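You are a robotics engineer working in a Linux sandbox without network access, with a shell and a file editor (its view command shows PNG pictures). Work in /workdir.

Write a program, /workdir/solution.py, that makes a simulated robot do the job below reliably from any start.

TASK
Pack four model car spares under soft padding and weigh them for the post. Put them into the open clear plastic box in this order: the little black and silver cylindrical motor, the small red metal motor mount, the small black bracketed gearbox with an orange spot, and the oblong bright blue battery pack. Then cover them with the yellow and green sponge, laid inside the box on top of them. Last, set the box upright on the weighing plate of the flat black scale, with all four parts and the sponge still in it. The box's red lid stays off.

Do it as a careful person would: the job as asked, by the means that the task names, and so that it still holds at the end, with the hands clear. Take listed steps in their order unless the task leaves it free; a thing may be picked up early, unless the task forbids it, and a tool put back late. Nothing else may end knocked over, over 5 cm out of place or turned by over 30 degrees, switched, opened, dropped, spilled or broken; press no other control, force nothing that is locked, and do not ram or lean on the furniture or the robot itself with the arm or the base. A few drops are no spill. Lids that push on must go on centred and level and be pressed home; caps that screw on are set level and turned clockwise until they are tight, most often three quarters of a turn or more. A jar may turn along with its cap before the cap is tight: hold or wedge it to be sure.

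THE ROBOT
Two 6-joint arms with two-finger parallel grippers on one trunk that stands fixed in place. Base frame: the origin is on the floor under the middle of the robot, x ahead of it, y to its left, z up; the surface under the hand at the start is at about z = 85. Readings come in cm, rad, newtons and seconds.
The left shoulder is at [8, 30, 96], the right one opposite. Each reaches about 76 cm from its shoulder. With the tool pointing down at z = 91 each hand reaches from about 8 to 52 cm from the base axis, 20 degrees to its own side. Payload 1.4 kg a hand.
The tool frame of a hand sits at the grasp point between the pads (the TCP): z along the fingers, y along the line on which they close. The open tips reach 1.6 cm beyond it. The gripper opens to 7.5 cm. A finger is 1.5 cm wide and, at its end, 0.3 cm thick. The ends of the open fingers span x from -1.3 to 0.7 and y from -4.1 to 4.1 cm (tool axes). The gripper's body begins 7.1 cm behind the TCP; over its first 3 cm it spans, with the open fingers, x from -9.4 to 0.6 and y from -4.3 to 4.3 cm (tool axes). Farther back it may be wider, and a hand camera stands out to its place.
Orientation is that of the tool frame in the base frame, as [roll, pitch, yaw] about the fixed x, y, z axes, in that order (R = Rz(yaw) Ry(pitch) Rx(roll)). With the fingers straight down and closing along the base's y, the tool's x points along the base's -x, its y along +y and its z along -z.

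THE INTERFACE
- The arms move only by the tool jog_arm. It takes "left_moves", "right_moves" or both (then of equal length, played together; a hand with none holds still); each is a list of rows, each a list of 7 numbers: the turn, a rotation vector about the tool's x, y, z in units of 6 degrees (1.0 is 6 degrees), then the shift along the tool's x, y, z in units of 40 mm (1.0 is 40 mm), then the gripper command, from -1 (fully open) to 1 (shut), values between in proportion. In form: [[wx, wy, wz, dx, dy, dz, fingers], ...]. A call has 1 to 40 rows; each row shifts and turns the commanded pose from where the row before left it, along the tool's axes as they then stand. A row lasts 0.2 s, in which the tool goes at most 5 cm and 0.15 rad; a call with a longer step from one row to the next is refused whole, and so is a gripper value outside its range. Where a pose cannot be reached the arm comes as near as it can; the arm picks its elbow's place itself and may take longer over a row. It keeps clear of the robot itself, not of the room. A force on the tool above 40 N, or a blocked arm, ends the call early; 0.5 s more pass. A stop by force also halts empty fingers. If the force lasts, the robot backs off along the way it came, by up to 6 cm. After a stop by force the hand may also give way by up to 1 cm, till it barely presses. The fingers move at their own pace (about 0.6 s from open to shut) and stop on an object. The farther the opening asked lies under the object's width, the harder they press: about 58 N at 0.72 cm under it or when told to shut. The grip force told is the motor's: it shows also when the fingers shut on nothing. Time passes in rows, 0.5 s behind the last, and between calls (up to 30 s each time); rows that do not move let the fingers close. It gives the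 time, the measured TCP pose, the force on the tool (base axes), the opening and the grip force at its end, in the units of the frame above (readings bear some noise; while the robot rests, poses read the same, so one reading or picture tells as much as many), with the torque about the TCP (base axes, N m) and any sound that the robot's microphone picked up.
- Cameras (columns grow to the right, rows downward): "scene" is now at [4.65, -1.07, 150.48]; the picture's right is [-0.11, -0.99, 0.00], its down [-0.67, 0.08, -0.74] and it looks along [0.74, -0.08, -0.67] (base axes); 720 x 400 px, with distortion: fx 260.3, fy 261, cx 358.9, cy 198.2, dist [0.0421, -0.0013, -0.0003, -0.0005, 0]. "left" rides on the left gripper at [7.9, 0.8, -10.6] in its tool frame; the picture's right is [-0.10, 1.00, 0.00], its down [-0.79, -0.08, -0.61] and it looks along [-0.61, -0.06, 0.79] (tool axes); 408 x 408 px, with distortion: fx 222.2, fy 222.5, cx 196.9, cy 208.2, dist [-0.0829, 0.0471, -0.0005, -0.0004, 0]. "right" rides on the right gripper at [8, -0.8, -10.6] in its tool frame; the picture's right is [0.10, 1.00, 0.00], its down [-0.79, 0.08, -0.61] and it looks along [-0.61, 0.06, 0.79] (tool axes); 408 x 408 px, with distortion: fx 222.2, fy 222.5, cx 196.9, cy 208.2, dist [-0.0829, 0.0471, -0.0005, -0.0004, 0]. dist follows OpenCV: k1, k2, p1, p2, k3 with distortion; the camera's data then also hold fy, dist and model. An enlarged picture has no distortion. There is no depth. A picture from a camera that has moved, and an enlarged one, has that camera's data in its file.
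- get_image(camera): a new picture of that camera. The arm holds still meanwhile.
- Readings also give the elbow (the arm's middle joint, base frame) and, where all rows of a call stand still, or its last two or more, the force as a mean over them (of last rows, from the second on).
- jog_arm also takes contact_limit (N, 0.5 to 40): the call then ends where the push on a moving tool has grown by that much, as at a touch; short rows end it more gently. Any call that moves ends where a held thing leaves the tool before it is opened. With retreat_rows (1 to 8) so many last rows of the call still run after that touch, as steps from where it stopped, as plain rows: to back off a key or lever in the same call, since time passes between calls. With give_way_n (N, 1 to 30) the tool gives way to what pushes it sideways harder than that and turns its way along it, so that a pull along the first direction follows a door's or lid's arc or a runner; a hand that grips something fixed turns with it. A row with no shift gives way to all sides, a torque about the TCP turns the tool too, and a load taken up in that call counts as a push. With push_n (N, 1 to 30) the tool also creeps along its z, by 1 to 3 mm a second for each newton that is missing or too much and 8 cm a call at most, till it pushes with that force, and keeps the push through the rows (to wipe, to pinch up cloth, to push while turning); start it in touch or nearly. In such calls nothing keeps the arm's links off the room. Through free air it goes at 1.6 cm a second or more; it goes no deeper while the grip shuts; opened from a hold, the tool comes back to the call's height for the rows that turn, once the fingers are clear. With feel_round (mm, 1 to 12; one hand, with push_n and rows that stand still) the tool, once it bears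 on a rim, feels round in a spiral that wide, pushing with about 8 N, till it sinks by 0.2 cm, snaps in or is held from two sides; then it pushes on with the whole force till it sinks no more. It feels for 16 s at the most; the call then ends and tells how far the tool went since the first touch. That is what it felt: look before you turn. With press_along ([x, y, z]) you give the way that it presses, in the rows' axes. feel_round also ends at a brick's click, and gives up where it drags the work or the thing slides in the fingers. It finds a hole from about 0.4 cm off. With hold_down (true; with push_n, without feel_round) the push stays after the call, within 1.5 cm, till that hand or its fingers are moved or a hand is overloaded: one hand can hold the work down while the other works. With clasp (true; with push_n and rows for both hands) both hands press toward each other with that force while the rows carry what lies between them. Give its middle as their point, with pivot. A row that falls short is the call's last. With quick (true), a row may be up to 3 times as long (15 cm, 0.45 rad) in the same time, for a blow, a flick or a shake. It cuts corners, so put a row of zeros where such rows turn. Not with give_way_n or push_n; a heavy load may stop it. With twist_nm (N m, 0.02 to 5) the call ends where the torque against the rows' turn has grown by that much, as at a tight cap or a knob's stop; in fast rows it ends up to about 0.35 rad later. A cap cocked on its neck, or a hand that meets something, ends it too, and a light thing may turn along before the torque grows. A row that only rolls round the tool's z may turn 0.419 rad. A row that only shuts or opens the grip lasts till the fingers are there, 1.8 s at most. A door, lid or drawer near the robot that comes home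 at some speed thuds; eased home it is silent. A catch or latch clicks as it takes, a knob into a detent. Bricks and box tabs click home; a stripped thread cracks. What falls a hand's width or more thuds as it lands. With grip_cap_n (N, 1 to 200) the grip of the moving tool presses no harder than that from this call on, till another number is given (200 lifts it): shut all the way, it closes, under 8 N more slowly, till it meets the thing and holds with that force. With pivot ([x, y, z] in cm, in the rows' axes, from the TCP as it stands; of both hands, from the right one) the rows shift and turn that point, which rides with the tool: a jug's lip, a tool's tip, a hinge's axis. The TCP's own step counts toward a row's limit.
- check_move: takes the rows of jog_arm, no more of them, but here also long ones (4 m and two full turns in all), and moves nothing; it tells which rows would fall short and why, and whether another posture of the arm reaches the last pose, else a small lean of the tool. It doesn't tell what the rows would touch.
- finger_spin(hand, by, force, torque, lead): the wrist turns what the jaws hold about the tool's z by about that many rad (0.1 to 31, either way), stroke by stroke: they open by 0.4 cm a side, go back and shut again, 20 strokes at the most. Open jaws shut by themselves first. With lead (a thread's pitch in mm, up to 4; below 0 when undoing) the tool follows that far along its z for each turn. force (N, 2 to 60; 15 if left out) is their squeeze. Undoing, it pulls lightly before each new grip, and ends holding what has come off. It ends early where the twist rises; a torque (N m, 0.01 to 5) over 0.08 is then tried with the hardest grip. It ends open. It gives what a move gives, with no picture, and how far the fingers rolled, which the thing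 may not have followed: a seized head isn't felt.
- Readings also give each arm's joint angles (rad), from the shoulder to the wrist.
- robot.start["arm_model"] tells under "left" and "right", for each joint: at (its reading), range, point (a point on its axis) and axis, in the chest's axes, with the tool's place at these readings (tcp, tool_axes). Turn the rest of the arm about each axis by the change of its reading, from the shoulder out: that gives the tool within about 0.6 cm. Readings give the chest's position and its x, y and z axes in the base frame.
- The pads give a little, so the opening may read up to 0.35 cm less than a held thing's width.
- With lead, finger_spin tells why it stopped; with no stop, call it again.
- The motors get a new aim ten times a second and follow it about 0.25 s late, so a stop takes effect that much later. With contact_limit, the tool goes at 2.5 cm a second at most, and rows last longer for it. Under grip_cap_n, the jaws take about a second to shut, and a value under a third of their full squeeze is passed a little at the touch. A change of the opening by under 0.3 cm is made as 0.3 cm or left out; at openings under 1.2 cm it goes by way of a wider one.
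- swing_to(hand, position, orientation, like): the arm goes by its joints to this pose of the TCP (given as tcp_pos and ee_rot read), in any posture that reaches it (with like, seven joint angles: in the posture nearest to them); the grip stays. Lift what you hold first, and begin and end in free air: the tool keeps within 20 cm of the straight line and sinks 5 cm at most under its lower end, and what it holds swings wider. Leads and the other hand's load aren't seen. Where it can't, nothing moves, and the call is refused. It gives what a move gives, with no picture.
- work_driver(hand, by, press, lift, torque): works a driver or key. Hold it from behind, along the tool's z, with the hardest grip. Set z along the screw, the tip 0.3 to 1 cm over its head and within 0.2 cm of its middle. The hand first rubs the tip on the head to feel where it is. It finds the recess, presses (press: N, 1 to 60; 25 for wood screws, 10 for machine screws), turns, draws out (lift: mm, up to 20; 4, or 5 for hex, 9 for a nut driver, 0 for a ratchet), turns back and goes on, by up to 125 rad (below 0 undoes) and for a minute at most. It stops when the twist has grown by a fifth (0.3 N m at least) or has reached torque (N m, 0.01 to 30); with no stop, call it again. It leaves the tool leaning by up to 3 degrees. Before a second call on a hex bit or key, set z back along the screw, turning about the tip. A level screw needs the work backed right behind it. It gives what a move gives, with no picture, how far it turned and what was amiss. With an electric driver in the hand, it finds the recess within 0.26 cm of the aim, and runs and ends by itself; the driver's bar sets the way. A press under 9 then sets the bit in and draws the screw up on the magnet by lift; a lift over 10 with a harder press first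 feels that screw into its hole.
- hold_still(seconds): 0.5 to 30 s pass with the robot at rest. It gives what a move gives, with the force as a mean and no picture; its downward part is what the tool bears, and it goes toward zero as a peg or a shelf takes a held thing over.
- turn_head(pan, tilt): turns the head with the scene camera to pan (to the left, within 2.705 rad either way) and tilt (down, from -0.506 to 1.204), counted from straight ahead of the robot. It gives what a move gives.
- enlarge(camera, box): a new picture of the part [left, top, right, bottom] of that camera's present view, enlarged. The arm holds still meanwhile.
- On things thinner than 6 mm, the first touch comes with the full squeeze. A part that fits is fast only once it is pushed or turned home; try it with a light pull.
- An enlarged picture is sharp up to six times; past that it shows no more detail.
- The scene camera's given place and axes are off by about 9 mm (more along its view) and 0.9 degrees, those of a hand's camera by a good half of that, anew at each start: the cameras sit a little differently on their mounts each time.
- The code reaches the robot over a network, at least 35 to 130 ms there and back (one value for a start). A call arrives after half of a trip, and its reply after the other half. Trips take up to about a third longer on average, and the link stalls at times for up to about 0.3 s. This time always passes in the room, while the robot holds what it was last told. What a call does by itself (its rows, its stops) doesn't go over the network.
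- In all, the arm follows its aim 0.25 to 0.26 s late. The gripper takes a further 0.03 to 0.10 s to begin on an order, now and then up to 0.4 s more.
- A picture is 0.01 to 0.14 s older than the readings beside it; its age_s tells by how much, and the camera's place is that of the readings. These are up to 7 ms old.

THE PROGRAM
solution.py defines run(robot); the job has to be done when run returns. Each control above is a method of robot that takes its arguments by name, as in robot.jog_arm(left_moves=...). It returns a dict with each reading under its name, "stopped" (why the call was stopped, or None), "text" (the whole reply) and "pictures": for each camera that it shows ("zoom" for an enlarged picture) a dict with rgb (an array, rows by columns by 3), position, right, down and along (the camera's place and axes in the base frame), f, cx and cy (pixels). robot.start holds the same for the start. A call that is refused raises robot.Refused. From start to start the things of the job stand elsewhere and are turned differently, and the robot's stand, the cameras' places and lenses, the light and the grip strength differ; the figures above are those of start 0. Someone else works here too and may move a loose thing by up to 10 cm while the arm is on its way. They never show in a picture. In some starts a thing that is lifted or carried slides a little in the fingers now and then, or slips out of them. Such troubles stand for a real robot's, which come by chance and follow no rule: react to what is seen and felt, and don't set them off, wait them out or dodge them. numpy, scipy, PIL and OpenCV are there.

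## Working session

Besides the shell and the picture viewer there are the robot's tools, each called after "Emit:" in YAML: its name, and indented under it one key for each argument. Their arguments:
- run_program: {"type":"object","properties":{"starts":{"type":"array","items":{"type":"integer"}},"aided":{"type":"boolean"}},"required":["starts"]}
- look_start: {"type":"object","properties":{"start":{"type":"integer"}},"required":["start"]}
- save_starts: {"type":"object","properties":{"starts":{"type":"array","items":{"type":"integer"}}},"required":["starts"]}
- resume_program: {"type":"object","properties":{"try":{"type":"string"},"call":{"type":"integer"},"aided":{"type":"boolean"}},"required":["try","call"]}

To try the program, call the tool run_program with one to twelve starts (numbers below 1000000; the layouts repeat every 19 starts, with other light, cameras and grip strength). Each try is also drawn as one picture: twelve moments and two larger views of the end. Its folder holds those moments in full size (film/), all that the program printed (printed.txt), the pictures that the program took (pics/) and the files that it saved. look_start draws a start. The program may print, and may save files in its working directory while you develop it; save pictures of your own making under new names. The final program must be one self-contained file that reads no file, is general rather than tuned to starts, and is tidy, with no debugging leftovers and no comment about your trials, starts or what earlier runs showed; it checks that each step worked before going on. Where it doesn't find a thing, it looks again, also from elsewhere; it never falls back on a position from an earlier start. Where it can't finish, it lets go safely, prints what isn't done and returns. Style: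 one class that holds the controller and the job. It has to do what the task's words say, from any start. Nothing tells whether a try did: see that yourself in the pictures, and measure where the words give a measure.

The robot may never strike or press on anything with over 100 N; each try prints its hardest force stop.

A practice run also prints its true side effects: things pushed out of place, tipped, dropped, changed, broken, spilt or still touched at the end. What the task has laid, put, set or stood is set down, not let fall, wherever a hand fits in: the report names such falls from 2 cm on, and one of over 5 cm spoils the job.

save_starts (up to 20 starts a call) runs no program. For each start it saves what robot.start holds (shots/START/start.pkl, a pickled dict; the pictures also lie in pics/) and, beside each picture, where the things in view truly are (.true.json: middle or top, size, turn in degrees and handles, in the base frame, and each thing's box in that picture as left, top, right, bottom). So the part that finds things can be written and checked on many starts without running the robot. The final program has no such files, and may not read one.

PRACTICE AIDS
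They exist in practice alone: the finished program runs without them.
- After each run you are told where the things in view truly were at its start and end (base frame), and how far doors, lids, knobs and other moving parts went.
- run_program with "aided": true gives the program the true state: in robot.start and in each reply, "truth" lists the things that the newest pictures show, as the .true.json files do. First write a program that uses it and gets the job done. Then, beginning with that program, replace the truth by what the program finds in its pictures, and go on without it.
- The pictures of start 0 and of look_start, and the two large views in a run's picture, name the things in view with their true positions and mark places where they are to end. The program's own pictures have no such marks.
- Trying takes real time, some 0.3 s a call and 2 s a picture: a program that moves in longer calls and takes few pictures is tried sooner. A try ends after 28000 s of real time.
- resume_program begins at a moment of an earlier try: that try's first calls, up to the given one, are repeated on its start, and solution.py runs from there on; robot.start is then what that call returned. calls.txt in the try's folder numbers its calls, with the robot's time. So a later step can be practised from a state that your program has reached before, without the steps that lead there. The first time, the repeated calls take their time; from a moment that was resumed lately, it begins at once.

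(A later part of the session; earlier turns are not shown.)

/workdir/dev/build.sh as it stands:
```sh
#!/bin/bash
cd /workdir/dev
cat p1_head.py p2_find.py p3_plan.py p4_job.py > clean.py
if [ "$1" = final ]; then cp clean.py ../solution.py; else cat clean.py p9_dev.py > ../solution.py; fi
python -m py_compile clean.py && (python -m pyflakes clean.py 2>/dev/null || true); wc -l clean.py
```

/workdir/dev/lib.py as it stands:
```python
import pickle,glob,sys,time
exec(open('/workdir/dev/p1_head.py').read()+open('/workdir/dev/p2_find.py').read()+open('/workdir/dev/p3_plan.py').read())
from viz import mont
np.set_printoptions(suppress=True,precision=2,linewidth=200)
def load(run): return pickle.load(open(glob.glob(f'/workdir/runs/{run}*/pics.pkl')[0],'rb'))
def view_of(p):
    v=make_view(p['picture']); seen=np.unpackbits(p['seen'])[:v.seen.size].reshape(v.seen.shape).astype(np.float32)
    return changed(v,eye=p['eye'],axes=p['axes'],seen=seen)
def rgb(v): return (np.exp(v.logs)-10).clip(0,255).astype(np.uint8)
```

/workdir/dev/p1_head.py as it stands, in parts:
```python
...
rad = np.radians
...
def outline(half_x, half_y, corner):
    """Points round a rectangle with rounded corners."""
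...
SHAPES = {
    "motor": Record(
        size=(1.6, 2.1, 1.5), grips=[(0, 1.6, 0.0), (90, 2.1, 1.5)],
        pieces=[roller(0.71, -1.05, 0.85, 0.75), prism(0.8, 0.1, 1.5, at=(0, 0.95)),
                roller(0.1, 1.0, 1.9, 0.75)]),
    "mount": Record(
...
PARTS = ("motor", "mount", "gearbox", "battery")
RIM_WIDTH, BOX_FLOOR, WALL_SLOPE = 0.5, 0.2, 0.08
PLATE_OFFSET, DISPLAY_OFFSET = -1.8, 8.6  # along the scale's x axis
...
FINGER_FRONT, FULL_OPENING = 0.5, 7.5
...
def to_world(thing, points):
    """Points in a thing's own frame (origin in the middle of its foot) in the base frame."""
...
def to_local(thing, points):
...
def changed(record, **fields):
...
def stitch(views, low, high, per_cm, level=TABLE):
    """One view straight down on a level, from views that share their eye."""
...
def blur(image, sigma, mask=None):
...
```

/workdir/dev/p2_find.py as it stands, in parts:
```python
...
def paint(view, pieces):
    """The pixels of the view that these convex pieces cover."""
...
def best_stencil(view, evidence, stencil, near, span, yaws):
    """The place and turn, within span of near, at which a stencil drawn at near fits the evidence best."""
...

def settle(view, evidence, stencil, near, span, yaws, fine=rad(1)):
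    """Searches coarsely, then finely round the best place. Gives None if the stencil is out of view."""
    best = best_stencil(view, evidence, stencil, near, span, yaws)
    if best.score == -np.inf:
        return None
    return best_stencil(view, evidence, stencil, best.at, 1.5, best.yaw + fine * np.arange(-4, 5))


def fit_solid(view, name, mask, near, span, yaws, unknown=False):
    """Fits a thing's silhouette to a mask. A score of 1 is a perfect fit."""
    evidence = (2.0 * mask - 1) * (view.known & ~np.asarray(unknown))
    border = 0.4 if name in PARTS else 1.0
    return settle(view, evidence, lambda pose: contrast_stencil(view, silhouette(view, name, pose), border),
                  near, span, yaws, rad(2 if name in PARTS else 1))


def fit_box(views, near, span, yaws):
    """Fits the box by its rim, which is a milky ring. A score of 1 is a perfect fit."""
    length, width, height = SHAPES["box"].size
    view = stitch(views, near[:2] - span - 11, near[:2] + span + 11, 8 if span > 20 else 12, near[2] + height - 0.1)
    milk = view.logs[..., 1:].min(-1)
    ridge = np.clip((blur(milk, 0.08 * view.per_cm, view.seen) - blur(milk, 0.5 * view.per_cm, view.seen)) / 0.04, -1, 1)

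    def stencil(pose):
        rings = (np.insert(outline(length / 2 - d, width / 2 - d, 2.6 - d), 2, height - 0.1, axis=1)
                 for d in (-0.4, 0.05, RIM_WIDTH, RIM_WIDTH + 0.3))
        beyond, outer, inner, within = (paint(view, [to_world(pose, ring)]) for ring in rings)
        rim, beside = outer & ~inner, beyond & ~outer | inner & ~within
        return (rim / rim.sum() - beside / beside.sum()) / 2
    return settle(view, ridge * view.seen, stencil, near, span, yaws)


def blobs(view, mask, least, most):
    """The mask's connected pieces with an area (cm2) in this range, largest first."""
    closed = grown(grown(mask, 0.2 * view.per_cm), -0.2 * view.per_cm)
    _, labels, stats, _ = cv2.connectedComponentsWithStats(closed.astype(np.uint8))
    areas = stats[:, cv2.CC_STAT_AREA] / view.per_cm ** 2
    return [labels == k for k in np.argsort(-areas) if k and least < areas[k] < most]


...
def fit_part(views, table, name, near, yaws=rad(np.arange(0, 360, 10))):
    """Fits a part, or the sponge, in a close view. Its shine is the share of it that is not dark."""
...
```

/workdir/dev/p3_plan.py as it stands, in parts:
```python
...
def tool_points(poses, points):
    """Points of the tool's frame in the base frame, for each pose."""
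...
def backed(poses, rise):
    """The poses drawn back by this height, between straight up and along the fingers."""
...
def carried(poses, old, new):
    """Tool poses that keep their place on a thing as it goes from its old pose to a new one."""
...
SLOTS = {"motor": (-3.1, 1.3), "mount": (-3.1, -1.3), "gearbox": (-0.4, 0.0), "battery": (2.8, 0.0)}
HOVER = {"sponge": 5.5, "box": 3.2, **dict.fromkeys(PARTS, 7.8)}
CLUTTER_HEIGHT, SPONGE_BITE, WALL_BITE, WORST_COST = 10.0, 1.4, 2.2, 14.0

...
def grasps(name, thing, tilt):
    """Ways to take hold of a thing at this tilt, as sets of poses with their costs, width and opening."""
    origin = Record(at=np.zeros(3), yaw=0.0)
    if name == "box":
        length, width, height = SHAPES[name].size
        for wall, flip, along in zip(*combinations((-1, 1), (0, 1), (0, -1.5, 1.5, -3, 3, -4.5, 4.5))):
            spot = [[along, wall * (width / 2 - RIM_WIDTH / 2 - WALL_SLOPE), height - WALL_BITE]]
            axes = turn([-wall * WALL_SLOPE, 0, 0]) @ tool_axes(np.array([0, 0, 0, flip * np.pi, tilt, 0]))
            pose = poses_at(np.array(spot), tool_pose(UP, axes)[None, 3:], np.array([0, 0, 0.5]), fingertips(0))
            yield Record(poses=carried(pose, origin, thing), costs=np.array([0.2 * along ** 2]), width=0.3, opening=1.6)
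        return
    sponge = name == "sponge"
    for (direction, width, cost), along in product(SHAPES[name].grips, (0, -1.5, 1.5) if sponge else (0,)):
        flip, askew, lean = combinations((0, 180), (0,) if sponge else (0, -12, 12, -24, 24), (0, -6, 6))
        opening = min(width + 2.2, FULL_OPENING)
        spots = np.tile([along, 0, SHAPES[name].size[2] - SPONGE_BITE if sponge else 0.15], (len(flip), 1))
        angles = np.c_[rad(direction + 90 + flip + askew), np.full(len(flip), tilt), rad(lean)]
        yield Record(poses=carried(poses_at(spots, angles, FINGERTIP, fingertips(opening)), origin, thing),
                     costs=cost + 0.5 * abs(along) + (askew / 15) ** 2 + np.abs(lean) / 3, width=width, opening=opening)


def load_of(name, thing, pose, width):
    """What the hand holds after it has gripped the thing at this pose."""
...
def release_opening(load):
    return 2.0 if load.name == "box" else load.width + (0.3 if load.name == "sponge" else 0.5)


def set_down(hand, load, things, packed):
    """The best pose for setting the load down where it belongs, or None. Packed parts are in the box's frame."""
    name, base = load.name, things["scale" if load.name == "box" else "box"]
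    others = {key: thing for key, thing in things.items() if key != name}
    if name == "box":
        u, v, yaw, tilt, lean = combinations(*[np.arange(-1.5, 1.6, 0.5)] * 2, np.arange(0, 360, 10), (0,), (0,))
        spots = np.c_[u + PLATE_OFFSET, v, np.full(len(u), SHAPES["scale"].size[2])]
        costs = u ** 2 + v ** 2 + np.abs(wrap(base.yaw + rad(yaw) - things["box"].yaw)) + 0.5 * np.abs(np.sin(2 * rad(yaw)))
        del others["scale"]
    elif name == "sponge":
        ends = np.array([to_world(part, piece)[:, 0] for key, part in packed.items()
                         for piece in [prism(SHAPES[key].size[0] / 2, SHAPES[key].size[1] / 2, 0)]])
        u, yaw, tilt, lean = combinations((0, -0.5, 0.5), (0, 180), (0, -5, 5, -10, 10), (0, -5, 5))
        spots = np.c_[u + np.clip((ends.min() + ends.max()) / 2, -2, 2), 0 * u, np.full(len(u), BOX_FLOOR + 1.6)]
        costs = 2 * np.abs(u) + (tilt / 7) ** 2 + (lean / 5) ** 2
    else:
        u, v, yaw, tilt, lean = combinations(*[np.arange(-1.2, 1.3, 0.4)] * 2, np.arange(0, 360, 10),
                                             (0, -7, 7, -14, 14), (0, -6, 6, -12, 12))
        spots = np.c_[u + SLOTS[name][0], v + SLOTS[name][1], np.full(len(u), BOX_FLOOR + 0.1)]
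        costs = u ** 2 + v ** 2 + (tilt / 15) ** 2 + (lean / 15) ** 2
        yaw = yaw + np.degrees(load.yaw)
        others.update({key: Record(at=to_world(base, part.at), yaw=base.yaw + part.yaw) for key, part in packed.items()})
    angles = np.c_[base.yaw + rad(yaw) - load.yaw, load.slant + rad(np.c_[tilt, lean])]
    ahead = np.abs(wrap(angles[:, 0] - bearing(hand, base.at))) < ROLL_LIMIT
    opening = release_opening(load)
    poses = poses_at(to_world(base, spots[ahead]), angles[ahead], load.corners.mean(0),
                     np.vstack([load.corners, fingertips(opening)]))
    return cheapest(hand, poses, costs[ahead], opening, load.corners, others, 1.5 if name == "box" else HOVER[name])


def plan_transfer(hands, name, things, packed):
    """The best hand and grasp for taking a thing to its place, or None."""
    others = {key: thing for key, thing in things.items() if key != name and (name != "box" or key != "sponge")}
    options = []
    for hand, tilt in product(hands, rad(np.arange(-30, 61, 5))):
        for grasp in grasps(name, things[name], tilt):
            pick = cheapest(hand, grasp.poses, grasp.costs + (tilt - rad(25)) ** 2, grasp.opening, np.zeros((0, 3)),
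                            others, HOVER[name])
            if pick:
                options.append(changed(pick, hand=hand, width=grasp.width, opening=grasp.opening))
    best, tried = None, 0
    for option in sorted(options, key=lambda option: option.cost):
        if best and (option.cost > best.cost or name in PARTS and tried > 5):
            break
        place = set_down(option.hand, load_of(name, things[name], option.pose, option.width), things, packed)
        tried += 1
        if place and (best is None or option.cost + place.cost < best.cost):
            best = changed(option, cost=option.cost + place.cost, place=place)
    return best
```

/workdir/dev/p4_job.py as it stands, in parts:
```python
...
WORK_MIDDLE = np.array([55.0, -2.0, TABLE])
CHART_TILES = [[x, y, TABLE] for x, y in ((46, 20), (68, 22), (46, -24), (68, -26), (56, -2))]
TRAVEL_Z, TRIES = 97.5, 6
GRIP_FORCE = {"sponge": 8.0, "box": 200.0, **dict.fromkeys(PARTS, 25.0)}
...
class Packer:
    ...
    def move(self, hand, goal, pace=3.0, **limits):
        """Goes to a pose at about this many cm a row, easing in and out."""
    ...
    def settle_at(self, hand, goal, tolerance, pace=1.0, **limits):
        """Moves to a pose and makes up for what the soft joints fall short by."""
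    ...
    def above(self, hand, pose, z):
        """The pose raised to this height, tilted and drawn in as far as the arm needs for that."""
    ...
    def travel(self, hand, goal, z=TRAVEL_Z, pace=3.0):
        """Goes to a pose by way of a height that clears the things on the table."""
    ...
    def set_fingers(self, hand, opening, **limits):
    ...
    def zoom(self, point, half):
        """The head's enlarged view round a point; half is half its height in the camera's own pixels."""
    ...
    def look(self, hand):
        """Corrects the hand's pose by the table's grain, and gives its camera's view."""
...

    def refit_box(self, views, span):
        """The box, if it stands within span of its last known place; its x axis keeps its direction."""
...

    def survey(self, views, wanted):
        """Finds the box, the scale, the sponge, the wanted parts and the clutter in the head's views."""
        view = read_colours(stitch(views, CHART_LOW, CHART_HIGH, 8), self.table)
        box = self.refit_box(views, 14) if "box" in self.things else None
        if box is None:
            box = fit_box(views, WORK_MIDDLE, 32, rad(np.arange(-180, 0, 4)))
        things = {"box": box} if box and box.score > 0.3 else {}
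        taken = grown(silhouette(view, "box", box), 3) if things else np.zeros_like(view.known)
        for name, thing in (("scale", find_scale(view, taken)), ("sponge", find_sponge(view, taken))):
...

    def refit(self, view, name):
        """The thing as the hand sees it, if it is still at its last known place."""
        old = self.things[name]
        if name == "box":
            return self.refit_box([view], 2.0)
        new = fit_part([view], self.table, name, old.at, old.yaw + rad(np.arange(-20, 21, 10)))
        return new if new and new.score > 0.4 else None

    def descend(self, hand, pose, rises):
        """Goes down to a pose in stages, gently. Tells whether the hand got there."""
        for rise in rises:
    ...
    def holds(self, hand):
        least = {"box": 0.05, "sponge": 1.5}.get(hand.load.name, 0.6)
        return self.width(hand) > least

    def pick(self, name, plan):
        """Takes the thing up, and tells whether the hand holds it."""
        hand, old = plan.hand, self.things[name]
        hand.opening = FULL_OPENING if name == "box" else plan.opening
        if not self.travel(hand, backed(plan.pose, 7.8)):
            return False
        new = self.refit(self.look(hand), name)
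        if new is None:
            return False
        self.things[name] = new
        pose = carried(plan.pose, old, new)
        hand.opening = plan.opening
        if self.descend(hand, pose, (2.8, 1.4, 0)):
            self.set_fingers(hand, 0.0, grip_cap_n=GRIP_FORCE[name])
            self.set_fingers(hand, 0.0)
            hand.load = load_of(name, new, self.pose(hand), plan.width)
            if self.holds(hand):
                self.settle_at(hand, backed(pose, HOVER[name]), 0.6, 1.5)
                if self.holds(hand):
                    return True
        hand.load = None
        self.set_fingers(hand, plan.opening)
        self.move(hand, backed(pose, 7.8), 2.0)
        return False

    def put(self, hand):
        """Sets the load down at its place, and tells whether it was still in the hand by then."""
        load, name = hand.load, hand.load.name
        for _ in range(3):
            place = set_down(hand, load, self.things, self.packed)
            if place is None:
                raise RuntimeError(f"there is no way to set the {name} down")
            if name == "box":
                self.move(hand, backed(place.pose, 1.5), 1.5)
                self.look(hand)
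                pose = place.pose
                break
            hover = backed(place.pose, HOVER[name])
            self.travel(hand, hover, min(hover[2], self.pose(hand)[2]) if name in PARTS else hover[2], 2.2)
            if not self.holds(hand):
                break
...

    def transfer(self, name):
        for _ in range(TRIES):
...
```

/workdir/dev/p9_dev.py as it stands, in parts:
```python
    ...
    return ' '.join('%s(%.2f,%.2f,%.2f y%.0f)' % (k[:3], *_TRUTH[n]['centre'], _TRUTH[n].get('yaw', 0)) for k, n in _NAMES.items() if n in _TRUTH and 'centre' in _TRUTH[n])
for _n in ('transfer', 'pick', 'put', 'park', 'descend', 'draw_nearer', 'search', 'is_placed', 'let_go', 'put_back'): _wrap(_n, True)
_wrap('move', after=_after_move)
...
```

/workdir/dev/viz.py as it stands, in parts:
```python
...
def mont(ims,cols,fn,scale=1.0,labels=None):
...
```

View /tmp/a.png

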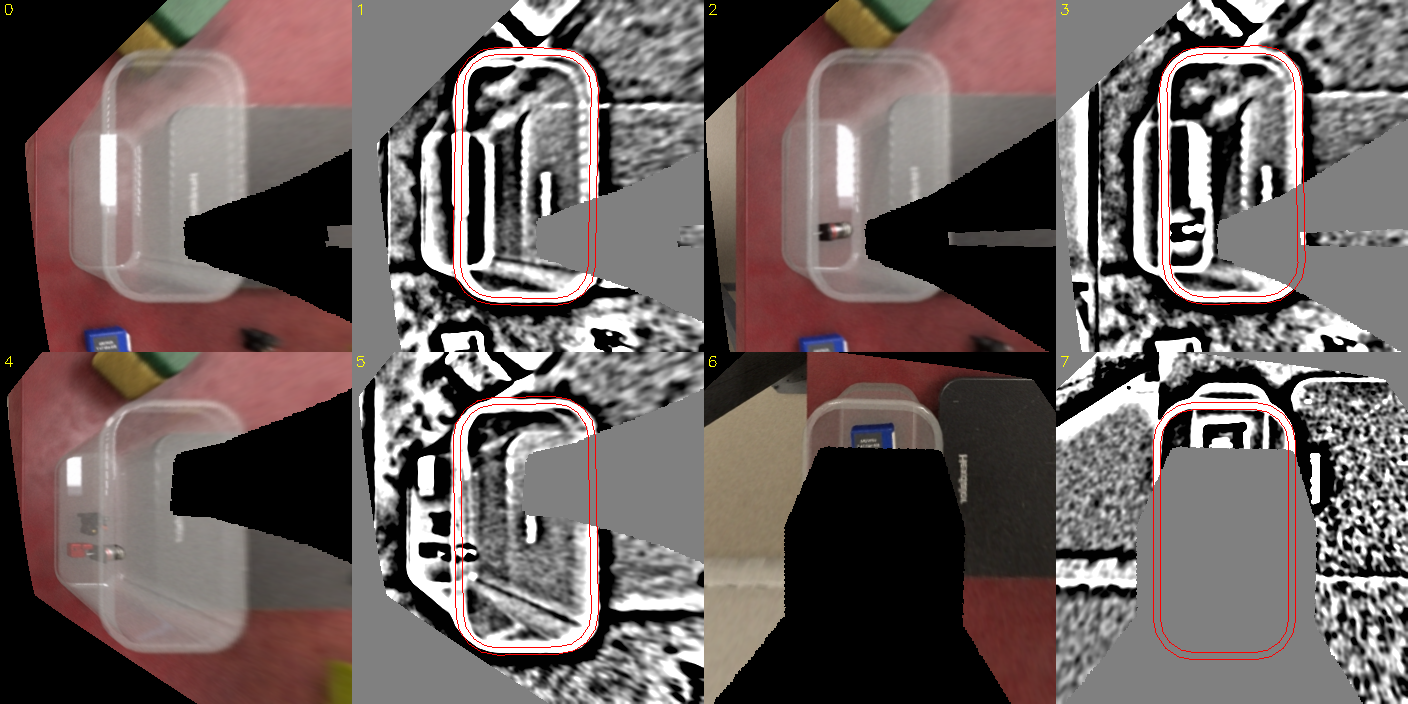

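```bash
cd /workdir/dev && cat > ed.py <<'E'
def sub(fn,*pairs):
    s=open('/workdir/dev/'+fn).read()
    for a,b in zip(pairs[::2],pairs[1::2]):
        assert s.count(a)==1,(s.count(a),a)
        s=s.replace(a,b)
    open('/workdir/dev/'+fn,'w').write(s)
def between(fn,a,b,new):
    s=open('/workdir/dev/'+fn).read(); assert s.count(a)==1,(s.count(a),a); i=s.index(a); j=s.index(b,i+1) if b else len(s)
    open('/workdir/dev/'+fn,'w').write(s[:i]+new+s[j:])
E
python - <<'E'
from ed import *
sub('p1_head.py','WALL_SLOPE = 0.5, 0.2, 0.08','WALL_SLOPE = 0.5, 0.4, 0.08')
between('p2_find.py','def settle(','def fit_solid','''def settle(view, evidence, stencil, near, span, yaws, fine=rad(1)):
    """Searches coarsely, then finely round the best place. Gives None if the stencil is out of view."""
    best = best_stencil(view, evidence, stencil, near, span, yaws)
    if best.score == -np.inf:
        return None
    return best_stencil(view, evidence, stencil, best.at, 0.7, best.yaw + fine * np.arange(-4, 5) * (len(yaws) > 1))


''')
between('p2_find.py','def fit_box(','def blobs','''def fit_box(views, near, span, yaws):
    """Fits the box by its rim, which is a milky ring. A score of 1 is a perfect fit of as much as is in view."""
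    length, width, height = SHAPES["box"].size
    view = stitch(views, near[:2] - span - 11, near[:2] + span + 11, 8 if span > 3 else 14, near[2] + height - 0.1)
    fine, wide = (blur(view.logs[..., 1:].min(-1), sigma * view.per_cm, view.seen) for sigma in (0.08, 0.5))

    def stencil(pose):
        rings = (np.insert(outline(length / 2 - d, width / 2 - d, 2.6 - d), 2, height - 0.1, axis=1)
                 for d in (-0.55, -0.15, 0.05, RIM_WIDTH, RIM_WIDTH + 0.15, RIM_WIDTH + 0.45))
        bands = [paint(view, [to_world(pose, ring)]) for ring in rings]
        rim, beside = bands[2] & ~bands[3], bands[0] & ~bands[1] | bands[4] & ~bands[5]
        return (rim / rim.sum() - beside / beside.sum()) / 2
    box = settle(view, np.clip((fine - wide) / 0.04, -1, 1) * view.seen, stencil, near, span, yaws)
    return changed(box, score=box.score / max((np.abs(stencil(box)) * view.seen).sum(), 0.25))


''')
sub('p2_find.py','best.yaw + fine * np.arange(-4, 5) * (len(yaws) > 1))','best.yaw + fine * np.arange(-4, 5) if len(yaws) > 1 else yaws)')
sub('p3_plan.py','''HOVER = {"sponge": 5.5, "box": 3.2, **dict.fromkeys(PARTS, 7.8)}
CLUTTER_HEIGHT, SPONGE_BITE, WALL_BITE, WORST_COST = 10.0, 1.4, 2.2, 14.0''','''PICK_RISE = {"sponge": 7.8, "box": 4.0, **dict.fromkeys(PARTS, 7.8)}
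PLACE_RISE = {"sponge": 5.5, "box": 1.8, **dict.fromkeys(PARTS, 7.4)}
SPONGE_BITE, SPONGE_LEVEL, WALL_BITE = 1.25, 2.5, 2.2
CLUTTER_HEIGHT, WORST_COST = 10.0, 14.0''',
'np.full(len(u), BOX_FLOOR + 1.6)]','np.full(len(u), SPONGE_LEVEL)]',
'others, 1.5 if name == "box" else HOVER[name])','others, PLACE_RISE[name])',
'others, HOVER[name])','others, PICK_RISE[name])',
'width=0.3, opening=1.6)','width=0.3, opening=2.0)',
'load.width + (0.3 if load.name == "sponge" else 0.5)','load.width + (0.2 if load.name == "sponge" else 0.5)',
'grasp.costs + (tilt - rad(25)) ** 2,','grasp.costs + 3 * (tilt - rad(25)) ** 2,')
between('p4_job.py','    def refit_box(','    def survey','')
sub('p4_job.py','''        box = self.refit_box(views, 14) if "box" in self.things else None
        if box is None:
            box = fit_box(views, WORK_MIDDLE, 32, rad(np.arange(-180, 0, 4)))
        things = {"box": box} if box and box.score > 0.3 else {}
''','''        box = self.find_box(views)
        things = {"box": box} if box else {}
''','''    def survey(self''','''    def find_box(self, views):
        """The box on the table, or None; its x axis keeps its direction from one look to the next."""
        old = self.things.get("box", Record(at=WORK_MIDDLE, yaw=rad(-90)))
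        for near, span in ((old.at, 3), (WORK_MIDDLE, 32)):
            box = fit_box(views, near, span, old.yaw + rad(np.arange(-88, 91, 4) if span > 3 else np.arange(-8, 9, 4)))
            if box.score > RIM_SCORE:
                return box
        return None

    def survey(self''','TRAVEL_Z, TRIES = 97.5, 6','TRAVEL_Z, TRIES, RIM_SCORE = 97.5, 6, 0.38')
between('p4_job.py','    def refit(self','    def descend','''    def refit(self, view, name):
        """The thing as the hand sees it, if it is still at its last known place."""
        old = self.things[name]
        if name == "box":
            new = fit_box([view], old.at, 1.5, [old.yaw])
        else:
            new = fit_part([view], self.table, name, old.at, [old.yaw])
        return changed(old, at=new.at) if new and new.score > (RIM_SCORE if name == "box" else 0.35) else None

''')
between('p4_job.py','    def pick(self','    def transfer','''    def pick(self, name, plan):
        """Takes the thing up, and tells whether the hand holds it."""
        hand, old = plan.hand, self.things[name]
        hover = backed(plan.pose, PICK_RISE[name])
        vantage = np.r_[hover[:4], min(hover[4], rad(25)), hover[5]]
        hand.opening = FULL_OPENING if name == "box" else plan.opening
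        if not self.travel(hand, self.above(hand, vantage, TRAVEL_Z + 2) if name == "box" else hover):
            return False
        new = self.refit(self.look(hand), name)
        if new is None:
            return False
        self.things[name] = new
        pose = carried(plan.pose, old, new)
        hand.opening = plan.opening
        if name == "box":
            self.travel(hand, backed(pose, PICK_RISE[name]))
        if self.descend(hand, pose, (2.8, 1.4, 0)):
            self.set_fingers(hand, 0.0, grip_cap_n=GRIP_FORCE[name])
            hand.load = load_of(name, new, self.pose(hand), plan.width)
            if self.holds(hand):
                self.settle_at(hand, backed(pose, PICK_RISE[name]), 0.7, 1.0 if name == "box" else 1.5)
                if self.holds(hand):
                    return True
        hand.load = None
        self.set_fingers(hand, plan.opening)
        self.move(hand, backed(pose, PICK_RISE[name]), 2.0)
        return False

    def aim(self, hand):
        """Carries the load over its place. Gives the pose for setting it down, or None if it has slipped out."""
        name, start = hand.load.name, self.pose(hand)
        for _ in range(TRIES):
            place = set_down(hand, hand.load, self.things, self.packed)
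            if place is None:
                raise RuntimeError(f"there is no way to set the {name} down")
            hover = backed(place.pose, PLACE_RISE[name])
            if name == "box":
                self.move(hand, hover, 1.5)
                self.look(hand)
                return place.pose
            self.travel(hand, hover, hover[2], 2.2)
            if not self.holds(hand):
                return None
            old, new = self.things["box"], self.refit(self.look(hand), "box")
            if new:
                self.things["box"] = new
                return carried(place.pose, old, new)
            self.travel(hand, start, start[2], 2.2)
            self.things["box"] = self.find_box([self.zoom(WORK_MIDDLE, 100)]) or old
        raise RuntimeError("the hand's camera does not find the box")

    def release(self, hand, pose):
        """Lets go and draws the fingers out. If they have wedged in the box, lets go again from higher up."""
        name, opening = hand.load.name, release_opening(hand.load)
        hand.load = None
        for rise in (0, 1.2, 2.4):
            self.set_fingers(hand, opening)
            self.move(hand, backed(pose, max(PLACE_RISE[name], 4.5)), 1.2)
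            self.settle_at(hand, backed(pose, max(PLACE_RISE[name], 4.5)), 0.7)
            self.set_fingers(hand, FULL_OPENING)
            if self.width(hand) > FULL_OPENING - 0.25:
                return
            self.descend(hand, pose, (rise,))
            self.set_fingers(hand, opening - 0.7)
            self.settle_at(hand, backed(pose, rise + 1.2), 0.4)

    def put(self, hand):
        """Sets the load down at its place, and tells whether it was still in the hand by then."""
        load, name = hand.load, hand.load.name
        pose = self.aim(hand)
        if pose is None:
            hand.load = None
            return False
        self.descend(hand, pose, (0,) if name == "box" else (3.0, 1.4, 0))
        held = self.holds(hand)
        if name in PARTS:
            box, middle = self.things["box"], tool_points(self.pose(hand), load.corners).mean(0)
            self.packed[name] = Record(at=np.r_[to_local(box, middle)[:2], BOX_FLOOR], yaw=pose[3] + load.yaw - box.yaw)
        self.release(hand, pose)
        return held

''')
sub('p4_job.py','''            self.move(hand, backed(pose, max(PLACE_RISE[name], 4.5)), 1.2)
            self.settle_at(hand, backed(pose, max(PLACE_RISE[name], 4.5)), 0.7)
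''','''            self.settle_at(hand, backed(pose, max(PLACE_RISE[name], 4.5)), 0.9, 1.2)
''','''        least = {"box": 0.05, "sponge": 1.5}.get(hand.load.name, 0.6)''','''        least = {"box": -1, "sponge": 1.5}.get(hand.load.name, 0.6)''')
sub('p9_dev.py',"'put_back')","'put_back', 'release', 'aim')")
E
./build.sh
```

```text
1079 clean.py
```

Emit:
run_program:
  starts: [2,1,7,8]
  aided: true

```text
start 2: the program ran to its end; ended at 173 s after 106 calls; force stops 0; side effects: none; picture: runs/007_start2/film.png
truly, at the start (base frame, cm): brushless motor middle [43.1, 16.8, 85.8], turned 4.0 degrees; food box middle [45.0, -5.0, 88.0], turned -90.0 degrees; motor mount middle [55.8, 19.7, 85.5], turned -108.0 degrees; small bracketed gearbox middle [60.4, 9.4, 85.6], turned 109.0 degrees; small battery pack middle [45.0, 9.3, 85.5], turned 174.0 degrees; sponge middle [50.8, -23.1, 86.6]; scale pan top [59.2, -5.0, 86.8], turned 90.0 degrees; scale middle [61.0, -5.0, 85.9], turned 90.0 degrees; scale tare button middle [69.6, 0.5, 86.9], slid to -0.0 (shut 0.0, open 0.2); front right wheel middle [73.1, -58.0, 96.6], turned to -0.0 degrees (shut 0.0, open 360.0); light kit lead middle [74.3, -58.5, 85.9], turned -90.0 degrees
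truly, at the end (base frame, cm): brushless motor middle [44.8, 2.6, 86.2], turned 78.0 degrees; food box middle [43.5, -0.6, 88.0], turned -90.0 degrees; motor mount middle [42.3, 2.5, 85.9], turned -89.0 degrees; small bracketed gearbox middle [43.1, -0.6, 86.0], turned 178.0 degrees; small battery pack middle [45.0, 9.3, 85.5], turned 174.0 degrees; sponge middle [50.8, -23.1, 86.6]; scale pan top [59.2, -5.0, 86.8], turned 90.0 degrees
truly, parts that move: scale tare button slides from 0 (shut) to 2 (open) mm: -0 at the start, -0 to -0 on the way, -0 at the end; front right wheel turns from 0 (shut) to 360 (open) degrees: -0 at the start, -0 to -0 on the way, -0 at the end; front left wheel turns from 0 (shut) to 360 (open) degrees: -0 at the start, -0 to -0 on the way, -0 at the end; battery strap turns from 0 (shut) to 180 (open) degrees: 180 at the start, 180 to 180 on the way, 180 at the end; left steering knuckle turns from 0 (shut) to 28 (open) degrees: 0 at the start, 0 to 0 on the way, 0 at the end; steering tie rod turns from 0 (shut) to 30 (open) degrees: -0 at the start, -0 to -0 on the way, -0 at the end; throttle stick turns from 0 (shut) to 25 (open) degrees: 0 at the start, 0 to 0 on the way, 0 at the end; radio power switch slides from 0 (shut) to 10 (open) mm: 0 at the start, 0 to 0 on the way, 0 at the end
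Not done: battery, sponge, box (the battery is not to be seen).

start 1: the program ran to its end; ended at 331 s after 188 calls; force stops 0; side effects: sponge is still touched; picture: runs/007_start1/film.png
truly, at the start (base frame, cm): brushless motor middle [49.7, 31.8, 85.8], turned 88.0 degrees; food box middle [51.8, 6.4, 88.0], turned -89.0 degrees; motor mount middle [68.2, 17.6, 85.5], turned 68.0 degrees; small bracketed gearbox middle [62.7, 18.4, 85.6], turned -153.0 degrees; small battery pack middle [58.1, 31.3, 85.5], turned -63.0 degrees; sponge middle [59.7, -24.6, 86.6]; scale pan top [69.2, 5.0, 86.8], turned 90.0 degrees
truly, at the end (base frame, cm): brushless motor middle [52.5, 9.6, 86.2], turned 91.0 degrees; food box middle [51.1, 6.4, 88.0], turned -91.0 degrees; motor mount middle [50.4, 9.4, 85.9], turned 92.0 degrees; small bracketed gearbox middle [50.7, 6.6, 86.0], turned -91.0 degrees; small battery pack middle [50.1, 3.5, 85.9], turned -4.0 degrees; sponge middle [58.5, -27.7, 94.7]; scale pan top [69.2, 5.0, 86.8], turned 90.0 degrees; front right wheel middle [83.1, -48.0, 96.6], turned to -0.0 degrees (shut 0.0, open 360.0); light kit lead middle [84.3, -48.5, 85.9], turned -90.0 degrees; scale middle [71.0, 5.0, 85.9], turned 90.0 degrees; battery strap middle [92.5, -46.8, 100.3], turned to 180.0 degrees (shut 0.0, open 180.0); controller lead middle [93.0, -49.8, 97.1]; crawler chassis middle [91.3, -53.1, 96.7], turned -90.0 degrees; work stand middle [90.8, -53.3, 90.5], turned -90.0 degrees; battery pack middle [92.8, -53.1, 98.9], turned -90.0 degrees; radio power switch middle [95.6, -7.0, 89.2], slid to 0.0 (shut 0.0, open 1.0)
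truly, parts that move: scale tare button slides from 0 (shut) to 2 (open) mm: -0 at the start, -0 to -0 on the way, -0 at the end; front right wheel turns from 0 (shut) to 360 (open) degrees: -0 at the start, -0 to -0 on the way, -0 at the end; front left wheel turns from 0 (shut) to 360 (open) degrees: -0 at the start, -0 to -0 on the way, -0 at the end; battery strap turns from 0 (shut) to 180 (open) degrees: 180 at the start, 180 to 180 on the way, 180 at the end; steering tie rod turns from 0 (shut) to 30 (open) degrees: -0 at the start, -0 to -0 on the way, -0 at the end; radio power switch slides from 0 (shut) to 10 (open) mm: 0 at the start, 0 to 0 on the way, 0 at the end; steering stick turns from 0 (shut) to 25 (open) degrees: -0 at the start, -0 to -0 on the way, -0 at the end; throttle stick turns from 0 (shut) to 25 (open) degrees: 0 at the start, 0 to 0 on the way, 0 at the end
Not done: sponge, box (the hand's camera does not find the box).

start 7: the program ran to its end; ended at 323 s after 187 calls; force stops 0; side effects: none; picture: runs/007_start7/film.png
truly, at the start (base frame, cm): brushless motor middle [39.0, 5.5, 85.8], turned 114.0 degrees; food box middle [42.2, -9.9, 88.0], turned -96.0 degrees; motor mount middle [52.6, 3.0, 85.5], turned 70.0 degrees; small bracketed gearbox middle [62.9, 2.8, 85.6], turned 93.0 degrees; small battery pack middle [43.7, 2.3, 85.5], turned -69.0 degrees; sponge middle [45.3, -25.7, 86.6]; scale pan top [59.2, -10.0, 86.8], turned 90.0 degrees; scale middle [61.0, -10.0, 85.9], turned 90.0 degrees
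truly, at the end (base frame, cm): brushless motor middle [61.5, -7.5, 88.0], turned 76.0 degrees; food box middle [59.6, -10.5, 89.8], turned -101.0 degrees; motor mount middle [58.4, -7.6, 87.7], turned 168.0 degrees; small bracketed gearbox middle [60.1, -10.2, 87.8], turned 77.0 degrees; small battery pack middle [60.2, -13.6, 87.7], turned -27.0 degrees; sponge middle [59.6, -11.1, 90.2]; scale pan top [59.2, -10.0, 86.8], turned 90.0 degrees
truly, parts that move: scale tare button slides from 0 (shut) to 2 (open) mm: -0 at the start, -0 to -0 on the way, -0 at the end; front right wheel turns from 0 (shut) to 360 (open) degrees: -0 at the start, -0 to -0 on the way, -0 at the end; battery strap turns from 0 (shut) to 180 (open) degrees: 180 at the start, 180 to 180 on the way, 180 at the end; front left wheel turns from 0 (shut) to 360 (open) degrees: -0 at the start, -0 to -0 on the way, -0 at the end; steering tie rod turns from 0 (shut) to 30 (open) degrees: -0 at the start, -0 to -0 on the way, -0 at the end; throttle stick turns from 0 (shut) to 25 (open) degrees: 0 at the start, 0 to 0 on the way, 0 at the end; steering stick turns from 0 (shut) to 25 (open) degrees: -0 at the start, -0 to -0 on the way, -0 at the end; radio power switch slides from 0 (shut) to 10 (open) mm: 0 at the start, 0 to 0 on the way, 0 at the end

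start 8: the program ran to its end; ended at 409 s after 218 calls; force stops 0; side effects: none; picture: runs/007_start8/film.png
truly, at the start (base frame, cm): brushless motor middle [39.1, 13.3, 85.8], turned 94.0 degrees; food box middle [40.0, -10.0, 88.0], turned -90.0 degrees; motor mount middle [40.6, 1.9, 85.5], turned 33.0 degrees; small bracketed gearbox middle [49.7, 18.8, 85.6], turned -138.0 degrees; small battery pack middle [48.8, 13.8, 85.5], turned 75.0 degrees; sponge middle [43.4, -33.8, 86.6]; scale pan top [54.2, -10.0, 86.8], turned 90.0 degrees; scale middle [56.0, -10.0, 85.9], turned 90.0 degrees; scale tare button middle [64.6, -4.5, 86.9], slid to -0.0 (shut 0.0, open 0.2); pickup body shell middle [78.9, 10.5, 88.8], turned -90.0 degrees
truly, at the end (base frame, cm): brushless motor middle [56.5, -6.5, 88.0], turned 77.0 degrees; food box middle [54.3, -10.4, 89.8], turned -91.0 degrees; motor mount middle [54.8, -7.1, 87.7], turned -91.0 degrees; small bracketed gearbox middle [55.3, -9.9, 87.8], turned -117.0 degrees; small battery pack middle [55.6, -13.3, 87.7], turned 173.0 degrees; sponge middle [54.9, -9.9, 91.5]; scale pan top [54.2, -10.0, 86.8], turned 90.0 degrees
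truly, parts that move: scale tare button slides from 0 (shut) to 2 (open) mm: -0 at the start, -0 to -0 on the way, -0 at the end; throttle stick turns from 0 (shut) to 25 (open) degrees: 0 at the start, 0 to 0 on the way, 0 at the end; radio power switch slides from 0 (shut) to 10 (open) mm: 0 at the start, 0 to 0 on the way, 0 at the end; steering stick turns from 0 (shut) to 25 (open) degrees: -0 at the start, -0 to -0 on the way, -0 at the end; front right wheel turns from 0 (shut) to 360 (open) degrees: -0 at the start, -0 to -0 on the way, -0 at the end; battery strap turns from 0 (shut) to 180 (open) degrees: 180 at the start, 180 to 180 on the way, 180 at the end; steering tie rod turns from 0 (shut) to 30 (open) degrees: -0 at the start, -0 to -0 on the way, -0 at the end
```

```bash
cd /workdir/dev; cat > lg.sh <<'E'
#!/bin/bash
# usage: lg.sh run from to [m]  (m: with moves)
f=$(ls /workdir/runs/$1*/dev.log | head -1)
awk -v a=$2 -v b=$3 '{t=$1+0; if ($1 ~ /^[0-9.]+$/) k=(t>=a && t<=b); if (k) print}' $f | grep -vE "park ->|PARK|transfer ->|descend -> True|DESCEND|release ->|^ *truth" | { if [ -z "$4" ]; then grep -vE " move [lr] .*\] *$"; else cat; fi; } | sed -E 's/ [0-9.]+s$//; s/(bias \[[^]]*\] \[[^]]*\]).*/\1/; s/,85\.0 / /g; s/ +/ /g' | cut -c1-${W:-170}
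E
chmod +x lg.sh; ./lg.sh 007_start2 38 90 | grep -vE "fit_part|pic|find_s"; echo; ./lg.sh 007_start1 235 275 | grep -v pic; echo; ./lg.sh 007_start8 225 410 | grep -vE "pic |find_s" | head -70
```

```text
 39.9 head [-0.31 -0.2 0.68] [ 0.51 -0.23 0.4 ] [(array([-0.25, -0.83, 0.92]), array([ 0.37, 0.14, -0.38]), array([2.82, 1.3 , 2.94])), (array([ 0.45, 0.26, -0.64]), arra
 39.9 TRANSFER motor
 39.9 fit_box 3 -> (43.52,-2.46 y-91 s0.39)
 39.9 survey box:(43.52,-2.46 y-91 s0.39) scale:(60.28,-5.30 y0 s0.79) sponge:(50.79,-23.17 y136 s0.80) motor:(43.25,16.09 y6 s0.69 sh0.30) gearbox:(60.29,8.79 y102 s0.69
 39.9 plan_transfer motor -> <cost 0.0 [43.19 16.63 86.81 | 276 25 0] left>
 39.9 PICK motor <cost 0.0 [43.19 16.63 86.81 | 276 25 0] left>
 48.8 register -> <n106 rot [ 0.16 -0.38 -0.26] shift [-0.15 -0.62 -0.04]>
 48.8 bias [ 0.22 -0.48 -0.42] [2.63 1.5 3.27]
 56.8 fingers 0.0 {'grip_cap_n': 25.0} -> w1.54 grip 23.7 pose [42.97 16.75 86.71 | -84 25 -0] F [ 0. -0. 1.] 
 59.4 PUT left
 59.4 AIM left
 65.7 register -> <n125 rot [-0.11 -0.29 0.14] shift [ 0.02 0.67 -0.08]>
 65.7 bias [ 0.24 0.19 -0.5 ] [2.37 1.65 3.17]
 65.7 fit_box 1.50 -> (43.45,-1.04 y-91 s0.49)
 65.7 aim -> [44.28 2.05 87.21 | -1 25 -0]
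 71.7 RELEASE left [44.28 2.05 87.21 | -1 25 -0]
 73.1 fingers 2.1 {} -> w2.11 grip 0.0 pose [44.43 1.89 87.23 | -1 25 -0] F [ 0. -0. 2.] 
 77.8 fingers 7.5 {} -> w7.49 grip 0.0 pose [42.36 1.97 94.94 | -1 25 -0] F [ 2. -2. -1.] 
 77.8 put -> True
 84.4 TRANSFER mount
 84.4 fit_box 3 -> (43.52,-1.04 y-90 s0.66)
 84.4 survey box:(43.52,-1.04 y-90 s0.66) scale:(60.32,-5.35 y0 s0.79) sponge:(50.91,-23.16 y137 s0.80) gearbox:(60.29,8.79 y102 s0.69 sh0.01) mount:(55.58,18.87 y-100 s0
 84.4 plan_transfer mount -> <cost 0.2 [55.16 18.94 86.82 | -10 20 0] left>
 84.4 PICK mount <cost 0.2 [55.16 18.94 86.82 | -10 20 0] left>

 236.9 RELEASE left [50.73 3.29 87.47 | -1 23 -6]
 238.6 fingers 2.8 {} -> w2.81 grip 0.0 pose [50.79 3.32 87.21 | -1 23 -6] F [ 1. -1. 2.] 
 243.4 fingers 7.5 {} -> w7.46 grip 0.1 pose [48.94 3.61 94.96 | -1 23 -6] F [ 4. -2. 0.] 
 243.4 put -> True
 250.4 TRANSFER sponge
 250.4 fit_box 3 -> (51.23,6.14 y-91 s0.67)
 250.4 find_scale -> (70.70,4.60 y0 s0.83)
 250.4 find_sponge -> (59.89,-24.46 y74 s0.90)
 250.4 survey box:(51.23,6.14 y-91 s0.67) scale:(70.70,4.60 y0 s0.83) sponge:(59.89,-24.46 y74 s0.90) 
 250.4 plan_transfer sponge -> <cost 5.6 [59.47 -25.41 88.62 | 434 50 -6] right>
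 250.4 PICK sponge <cost 5.6 [59.47 -25.41 88.62 | 434 50 -6] right>
 258.4 register -> <n90 rot [ 0.08 -0.26 -0.06] shift [ 0.24 -0.47 0.48]>
 258.4 bias [ 0.15 -0.66 0.63] [-2.08 2.75 -0.41]
 258.4 fit_part sponge -> (59.99,-24.56 y74 s0.83 sh0.67)
 269.9 fingers 0.0 {'grip_cap_n': 8.0} -> w3.82 grip 4.9 pose [59.58 -25.40 88.58 | 74 50 -5] F [-0. 0. 2.] 
 272.7 PUT right
 272.7 AIM right

 229.3 fingers 7.5 {} -> w7.45 grip 0.0 pose [37.46 -12.66 95.69 | -8 28 -6] F [ 0. -1. 0.] 
 229.3 put -> True
 238.3 TRANSFER sponge
 238.3 fit_box 3 -> (39.84,-10.23 y-88 s0.76)
 238.3 survey box:(39.84,-10.23 y-88 s0.76) scale:(83.98,-22.33 y90 s0.78) sponge:(43.76,-34.09 y115 s0.87) 
 238.3 plan_transfer sponge -> <cost 1.3 [43.58 -33.70 88.62 | 295 20 0] right>
 238.3 PICK sponge <cost 1.3 [43.58 -33.70 88.62 | 295 20 0] right>
 243.1 register -> <n227 rot [ 1.03 -0.29 -0.23] shift [-0.21 1.35 -0.19]>
 243.1 bias [-0.18 0.05 -0.26] [ 4.78 -0.5 -0.82]
 243.1 fit_part sponge -> (43.66,-33.99 y115 s0.85 sh0.01)
 252.7 fingers 0.0 {'grip_cap_n': 8.0} -> w4.83 grip 5.0 pose [43.38 -33.77 88.41 | -65 20 -0] F [-2. 0. 0.] 
 255.2 pick -> True
 255.2 PUT right
 255.2 AIM right
 265.9 register -> <n23 rot [-2.38 -0.42 -1.72] shift [-0.11 -0.57 0.44]>
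 265.9 bias [-0.28 -0.52 0.19] [ 5.02 -3.12 0.48]
 265.9 fit_box 1.50 -> (39.27,-9.30 y-88 s0.63)
 265.9 aim -> [39.29 -10.25 90.91 | -268 20 -0]
 271.6 RELEASE right [39.29 -10.25 90.91 | -268 20 -0]
 273.2 fingers 6.2 {} -> w5.97 grip 0.1 pose [39.30 -10.06 90.86 | 92 20 -0] F [1. 0. 2.] 
 281.9 fingers 7.5 {} -> w6.04 grip 0.1 pose [39.40 -11.46 96.64 | 93 20 -1] F [ 2. 1. -2.] 
 287.5 fingers 5.5 {} -> w5.55 grip 3.1 pose [39.35 -10.23 90.91 | 92 20 -0] F [-0. -1. 0.] 
 295.6 fingers 6.2 {} -> w6.23 grip 0.3 pose [39.27 -10.35 92.20 | 92 20 0] F [-0. 0. 0.] 
 298.5 fingers 7.5 {} -> w7.49 grip 0.0 pose [39.18 -11.30 96.28 | 92 20 -0] F [-0. 2. -1.] 
 298.5 put -> True
 305.8 TRANSFER box
 305.8 fit_box 3 -> (39.91,-10.45 y-88 s0.76)
 305.8 survey box:(39.91,-10.45 y-88 s0.76) scale:(83.94,-22.34 y90 s0.79) 
 305.8 plan_transfer box -> <cost 9.2 [44.27 -15.23 90.15 | 84 60 9] right>
 305.8 PICK box <cost 9.2 [44.27 -15.23 90.15 | 84 60 9] right>
 317.2 register -> None
 317.2 bias [-0.28 -0.52 0.19] [ 5.02 -3.12 0.48]
 317.2 fit_box 1.50 -> (39.48,-10.09 y-88 s0.37)
 317.2 pick -> False
 323.8 fit_box 3 -> (39.91,-10.45 y-88 s0.77)
 323.8 survey box:(39.91,-10.45 y-88 s0.77) scale:(84.03,-22.37 y91 s0.79) 
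 323.8 plan_transfer box -> <cost 9.7 [35.90 -15.52 90.15 | -260 60 -9] right>
 323.8 PICK box <cost 9.7 [35.90 -15.52 90.15 | -260 60 -9] right>
 335.4 register -> None
 335.4 bias [-0.28 -0.52 0.19] [ 5.02 -3.12 0.48]
 335.4 fit_box 1.50 -> (39.62,-9.73 y-88 s0.66)
 344.4 descend -> False
 345.7 fingers 2.0 {} -> w2.09 grip 0.3 pose [35.88 -14.50 90.65 | 101 61 -11] F [-3. -2. 8.] 
 347.1 pick -> False
 355.3 fit_box 3 -> (39.77,-11.59 y-95 s0.76)
 355.3 survey box:(39.77,-11.59 y-95 s0.76) scale:(56.06,-9.79 y1 s0.81) 
 355.3 plan_transfer box -> <cost 0.1 [35.56 -11.43 90.57 | -273 25 -5] right>
 355.3 PICK box <cost 0.1 [35.56 -11.43 90.57 | -273 25 -5] right>
 364.2 register -> None
 364.2 bias [-0.28 -0.52 0.19] [ 5.02 -3.12 0.48]
 364.2 fit_box 1.50 -> (39.34,-10.59 y-95 s0.37)
 364.2 pick -> False
 371.4 fit_box 3 -> (39.77,-11.59 y-95 s0.77)
 371.4 survey box:(39.77,-11.59 y-95 s0.77) scale:(56.08,-9.78 y1 s0.80) 
 371.4 plan_transfer box -> <cost 0.1 [35.56 -11.43 90.57 | -273 25 -5] right>
 371.4 PICK box <cost 0.1 [35.56 -11.43 90.57 | -273 25 -5] right>
 379.7 register -> None
 379.7 bias [-0.28 -0.52 0.19] [ 5.02 -3.12 0.48]
 379.7 fit_box 1.50 -> (39.34,-10.66 y-95 s0.47)
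 388.3 fingers 0.0 {'grip_cap_n': 200.0} -> w0.61 grip 58.5 pose [35.29 -10.38 90.53 | 87 25 -6] F [-1. -0. 2.] 
 390.9 pick -> True
 390.9 PUT right
 390.9 AIM right
 393.6 register -> <n44 rot [ 1.92 -0.06 1.9 ] shift [ 0.38 -0.46 -0.78]>
 393.6 bias [ 0.1 -0.98 -0.59] [ 4.85 -0.87 -0.92]
 393.6 aim -> [50.22 -9.96 92.33 | 453 25 -6]
 396.2 RELEASE right [50.22 -9.96 92.33 | 453 25 -6]
 397.8 fingers 2.0 {} -> w1.98 grip 0.1 pose [50.50 -9.82 92.39 | 94 25 -6] F [3. 2. 2.] 
 401.0 fingers 7.5 {} -> w7.49 grip 0.1 pose [50.11 -10.96 96.33 | 93 25 -5] F [ 2. 1. -0.] 
 401.0 put -> True
```

```bash
cd /workdir/dev; python - <<'E'
exec(open('lib.py').read())
ims=[];lb=[]
for run,f in (('007_start2',lambda p:p['tag']=='zoom33' and p['step']=='battery'),('007_start1',lambda p:p['tag']=='lookrH'),('007_start7',lambda p:p['step']=='box' and p['tag'][:4]=='look' or p['tag']=='lookrH'),('007_start8',lambda p:p['step']=='box' and p['tag'][:4]=='look' or p['tag']=='lookrH')):
    P=load(run); I=[i for i,p in enumerate(P) if f(p)]
    if run[-1]=='1': I=I[:1]
    if run[-1]=='8': I=I[-4:]
    if run[-1] in '78': I.append(len(P)-1)
    for i in I:
        im=P[i]['picture']['rgb']; ims.append(im[:,156:564] if im.shape[1]>500 else im); lb.append(f'{run[-1]}:{i}')
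mont(ims,6,'/tmp/a.png',0.62,lb)
E
```

```text
(no output)
```

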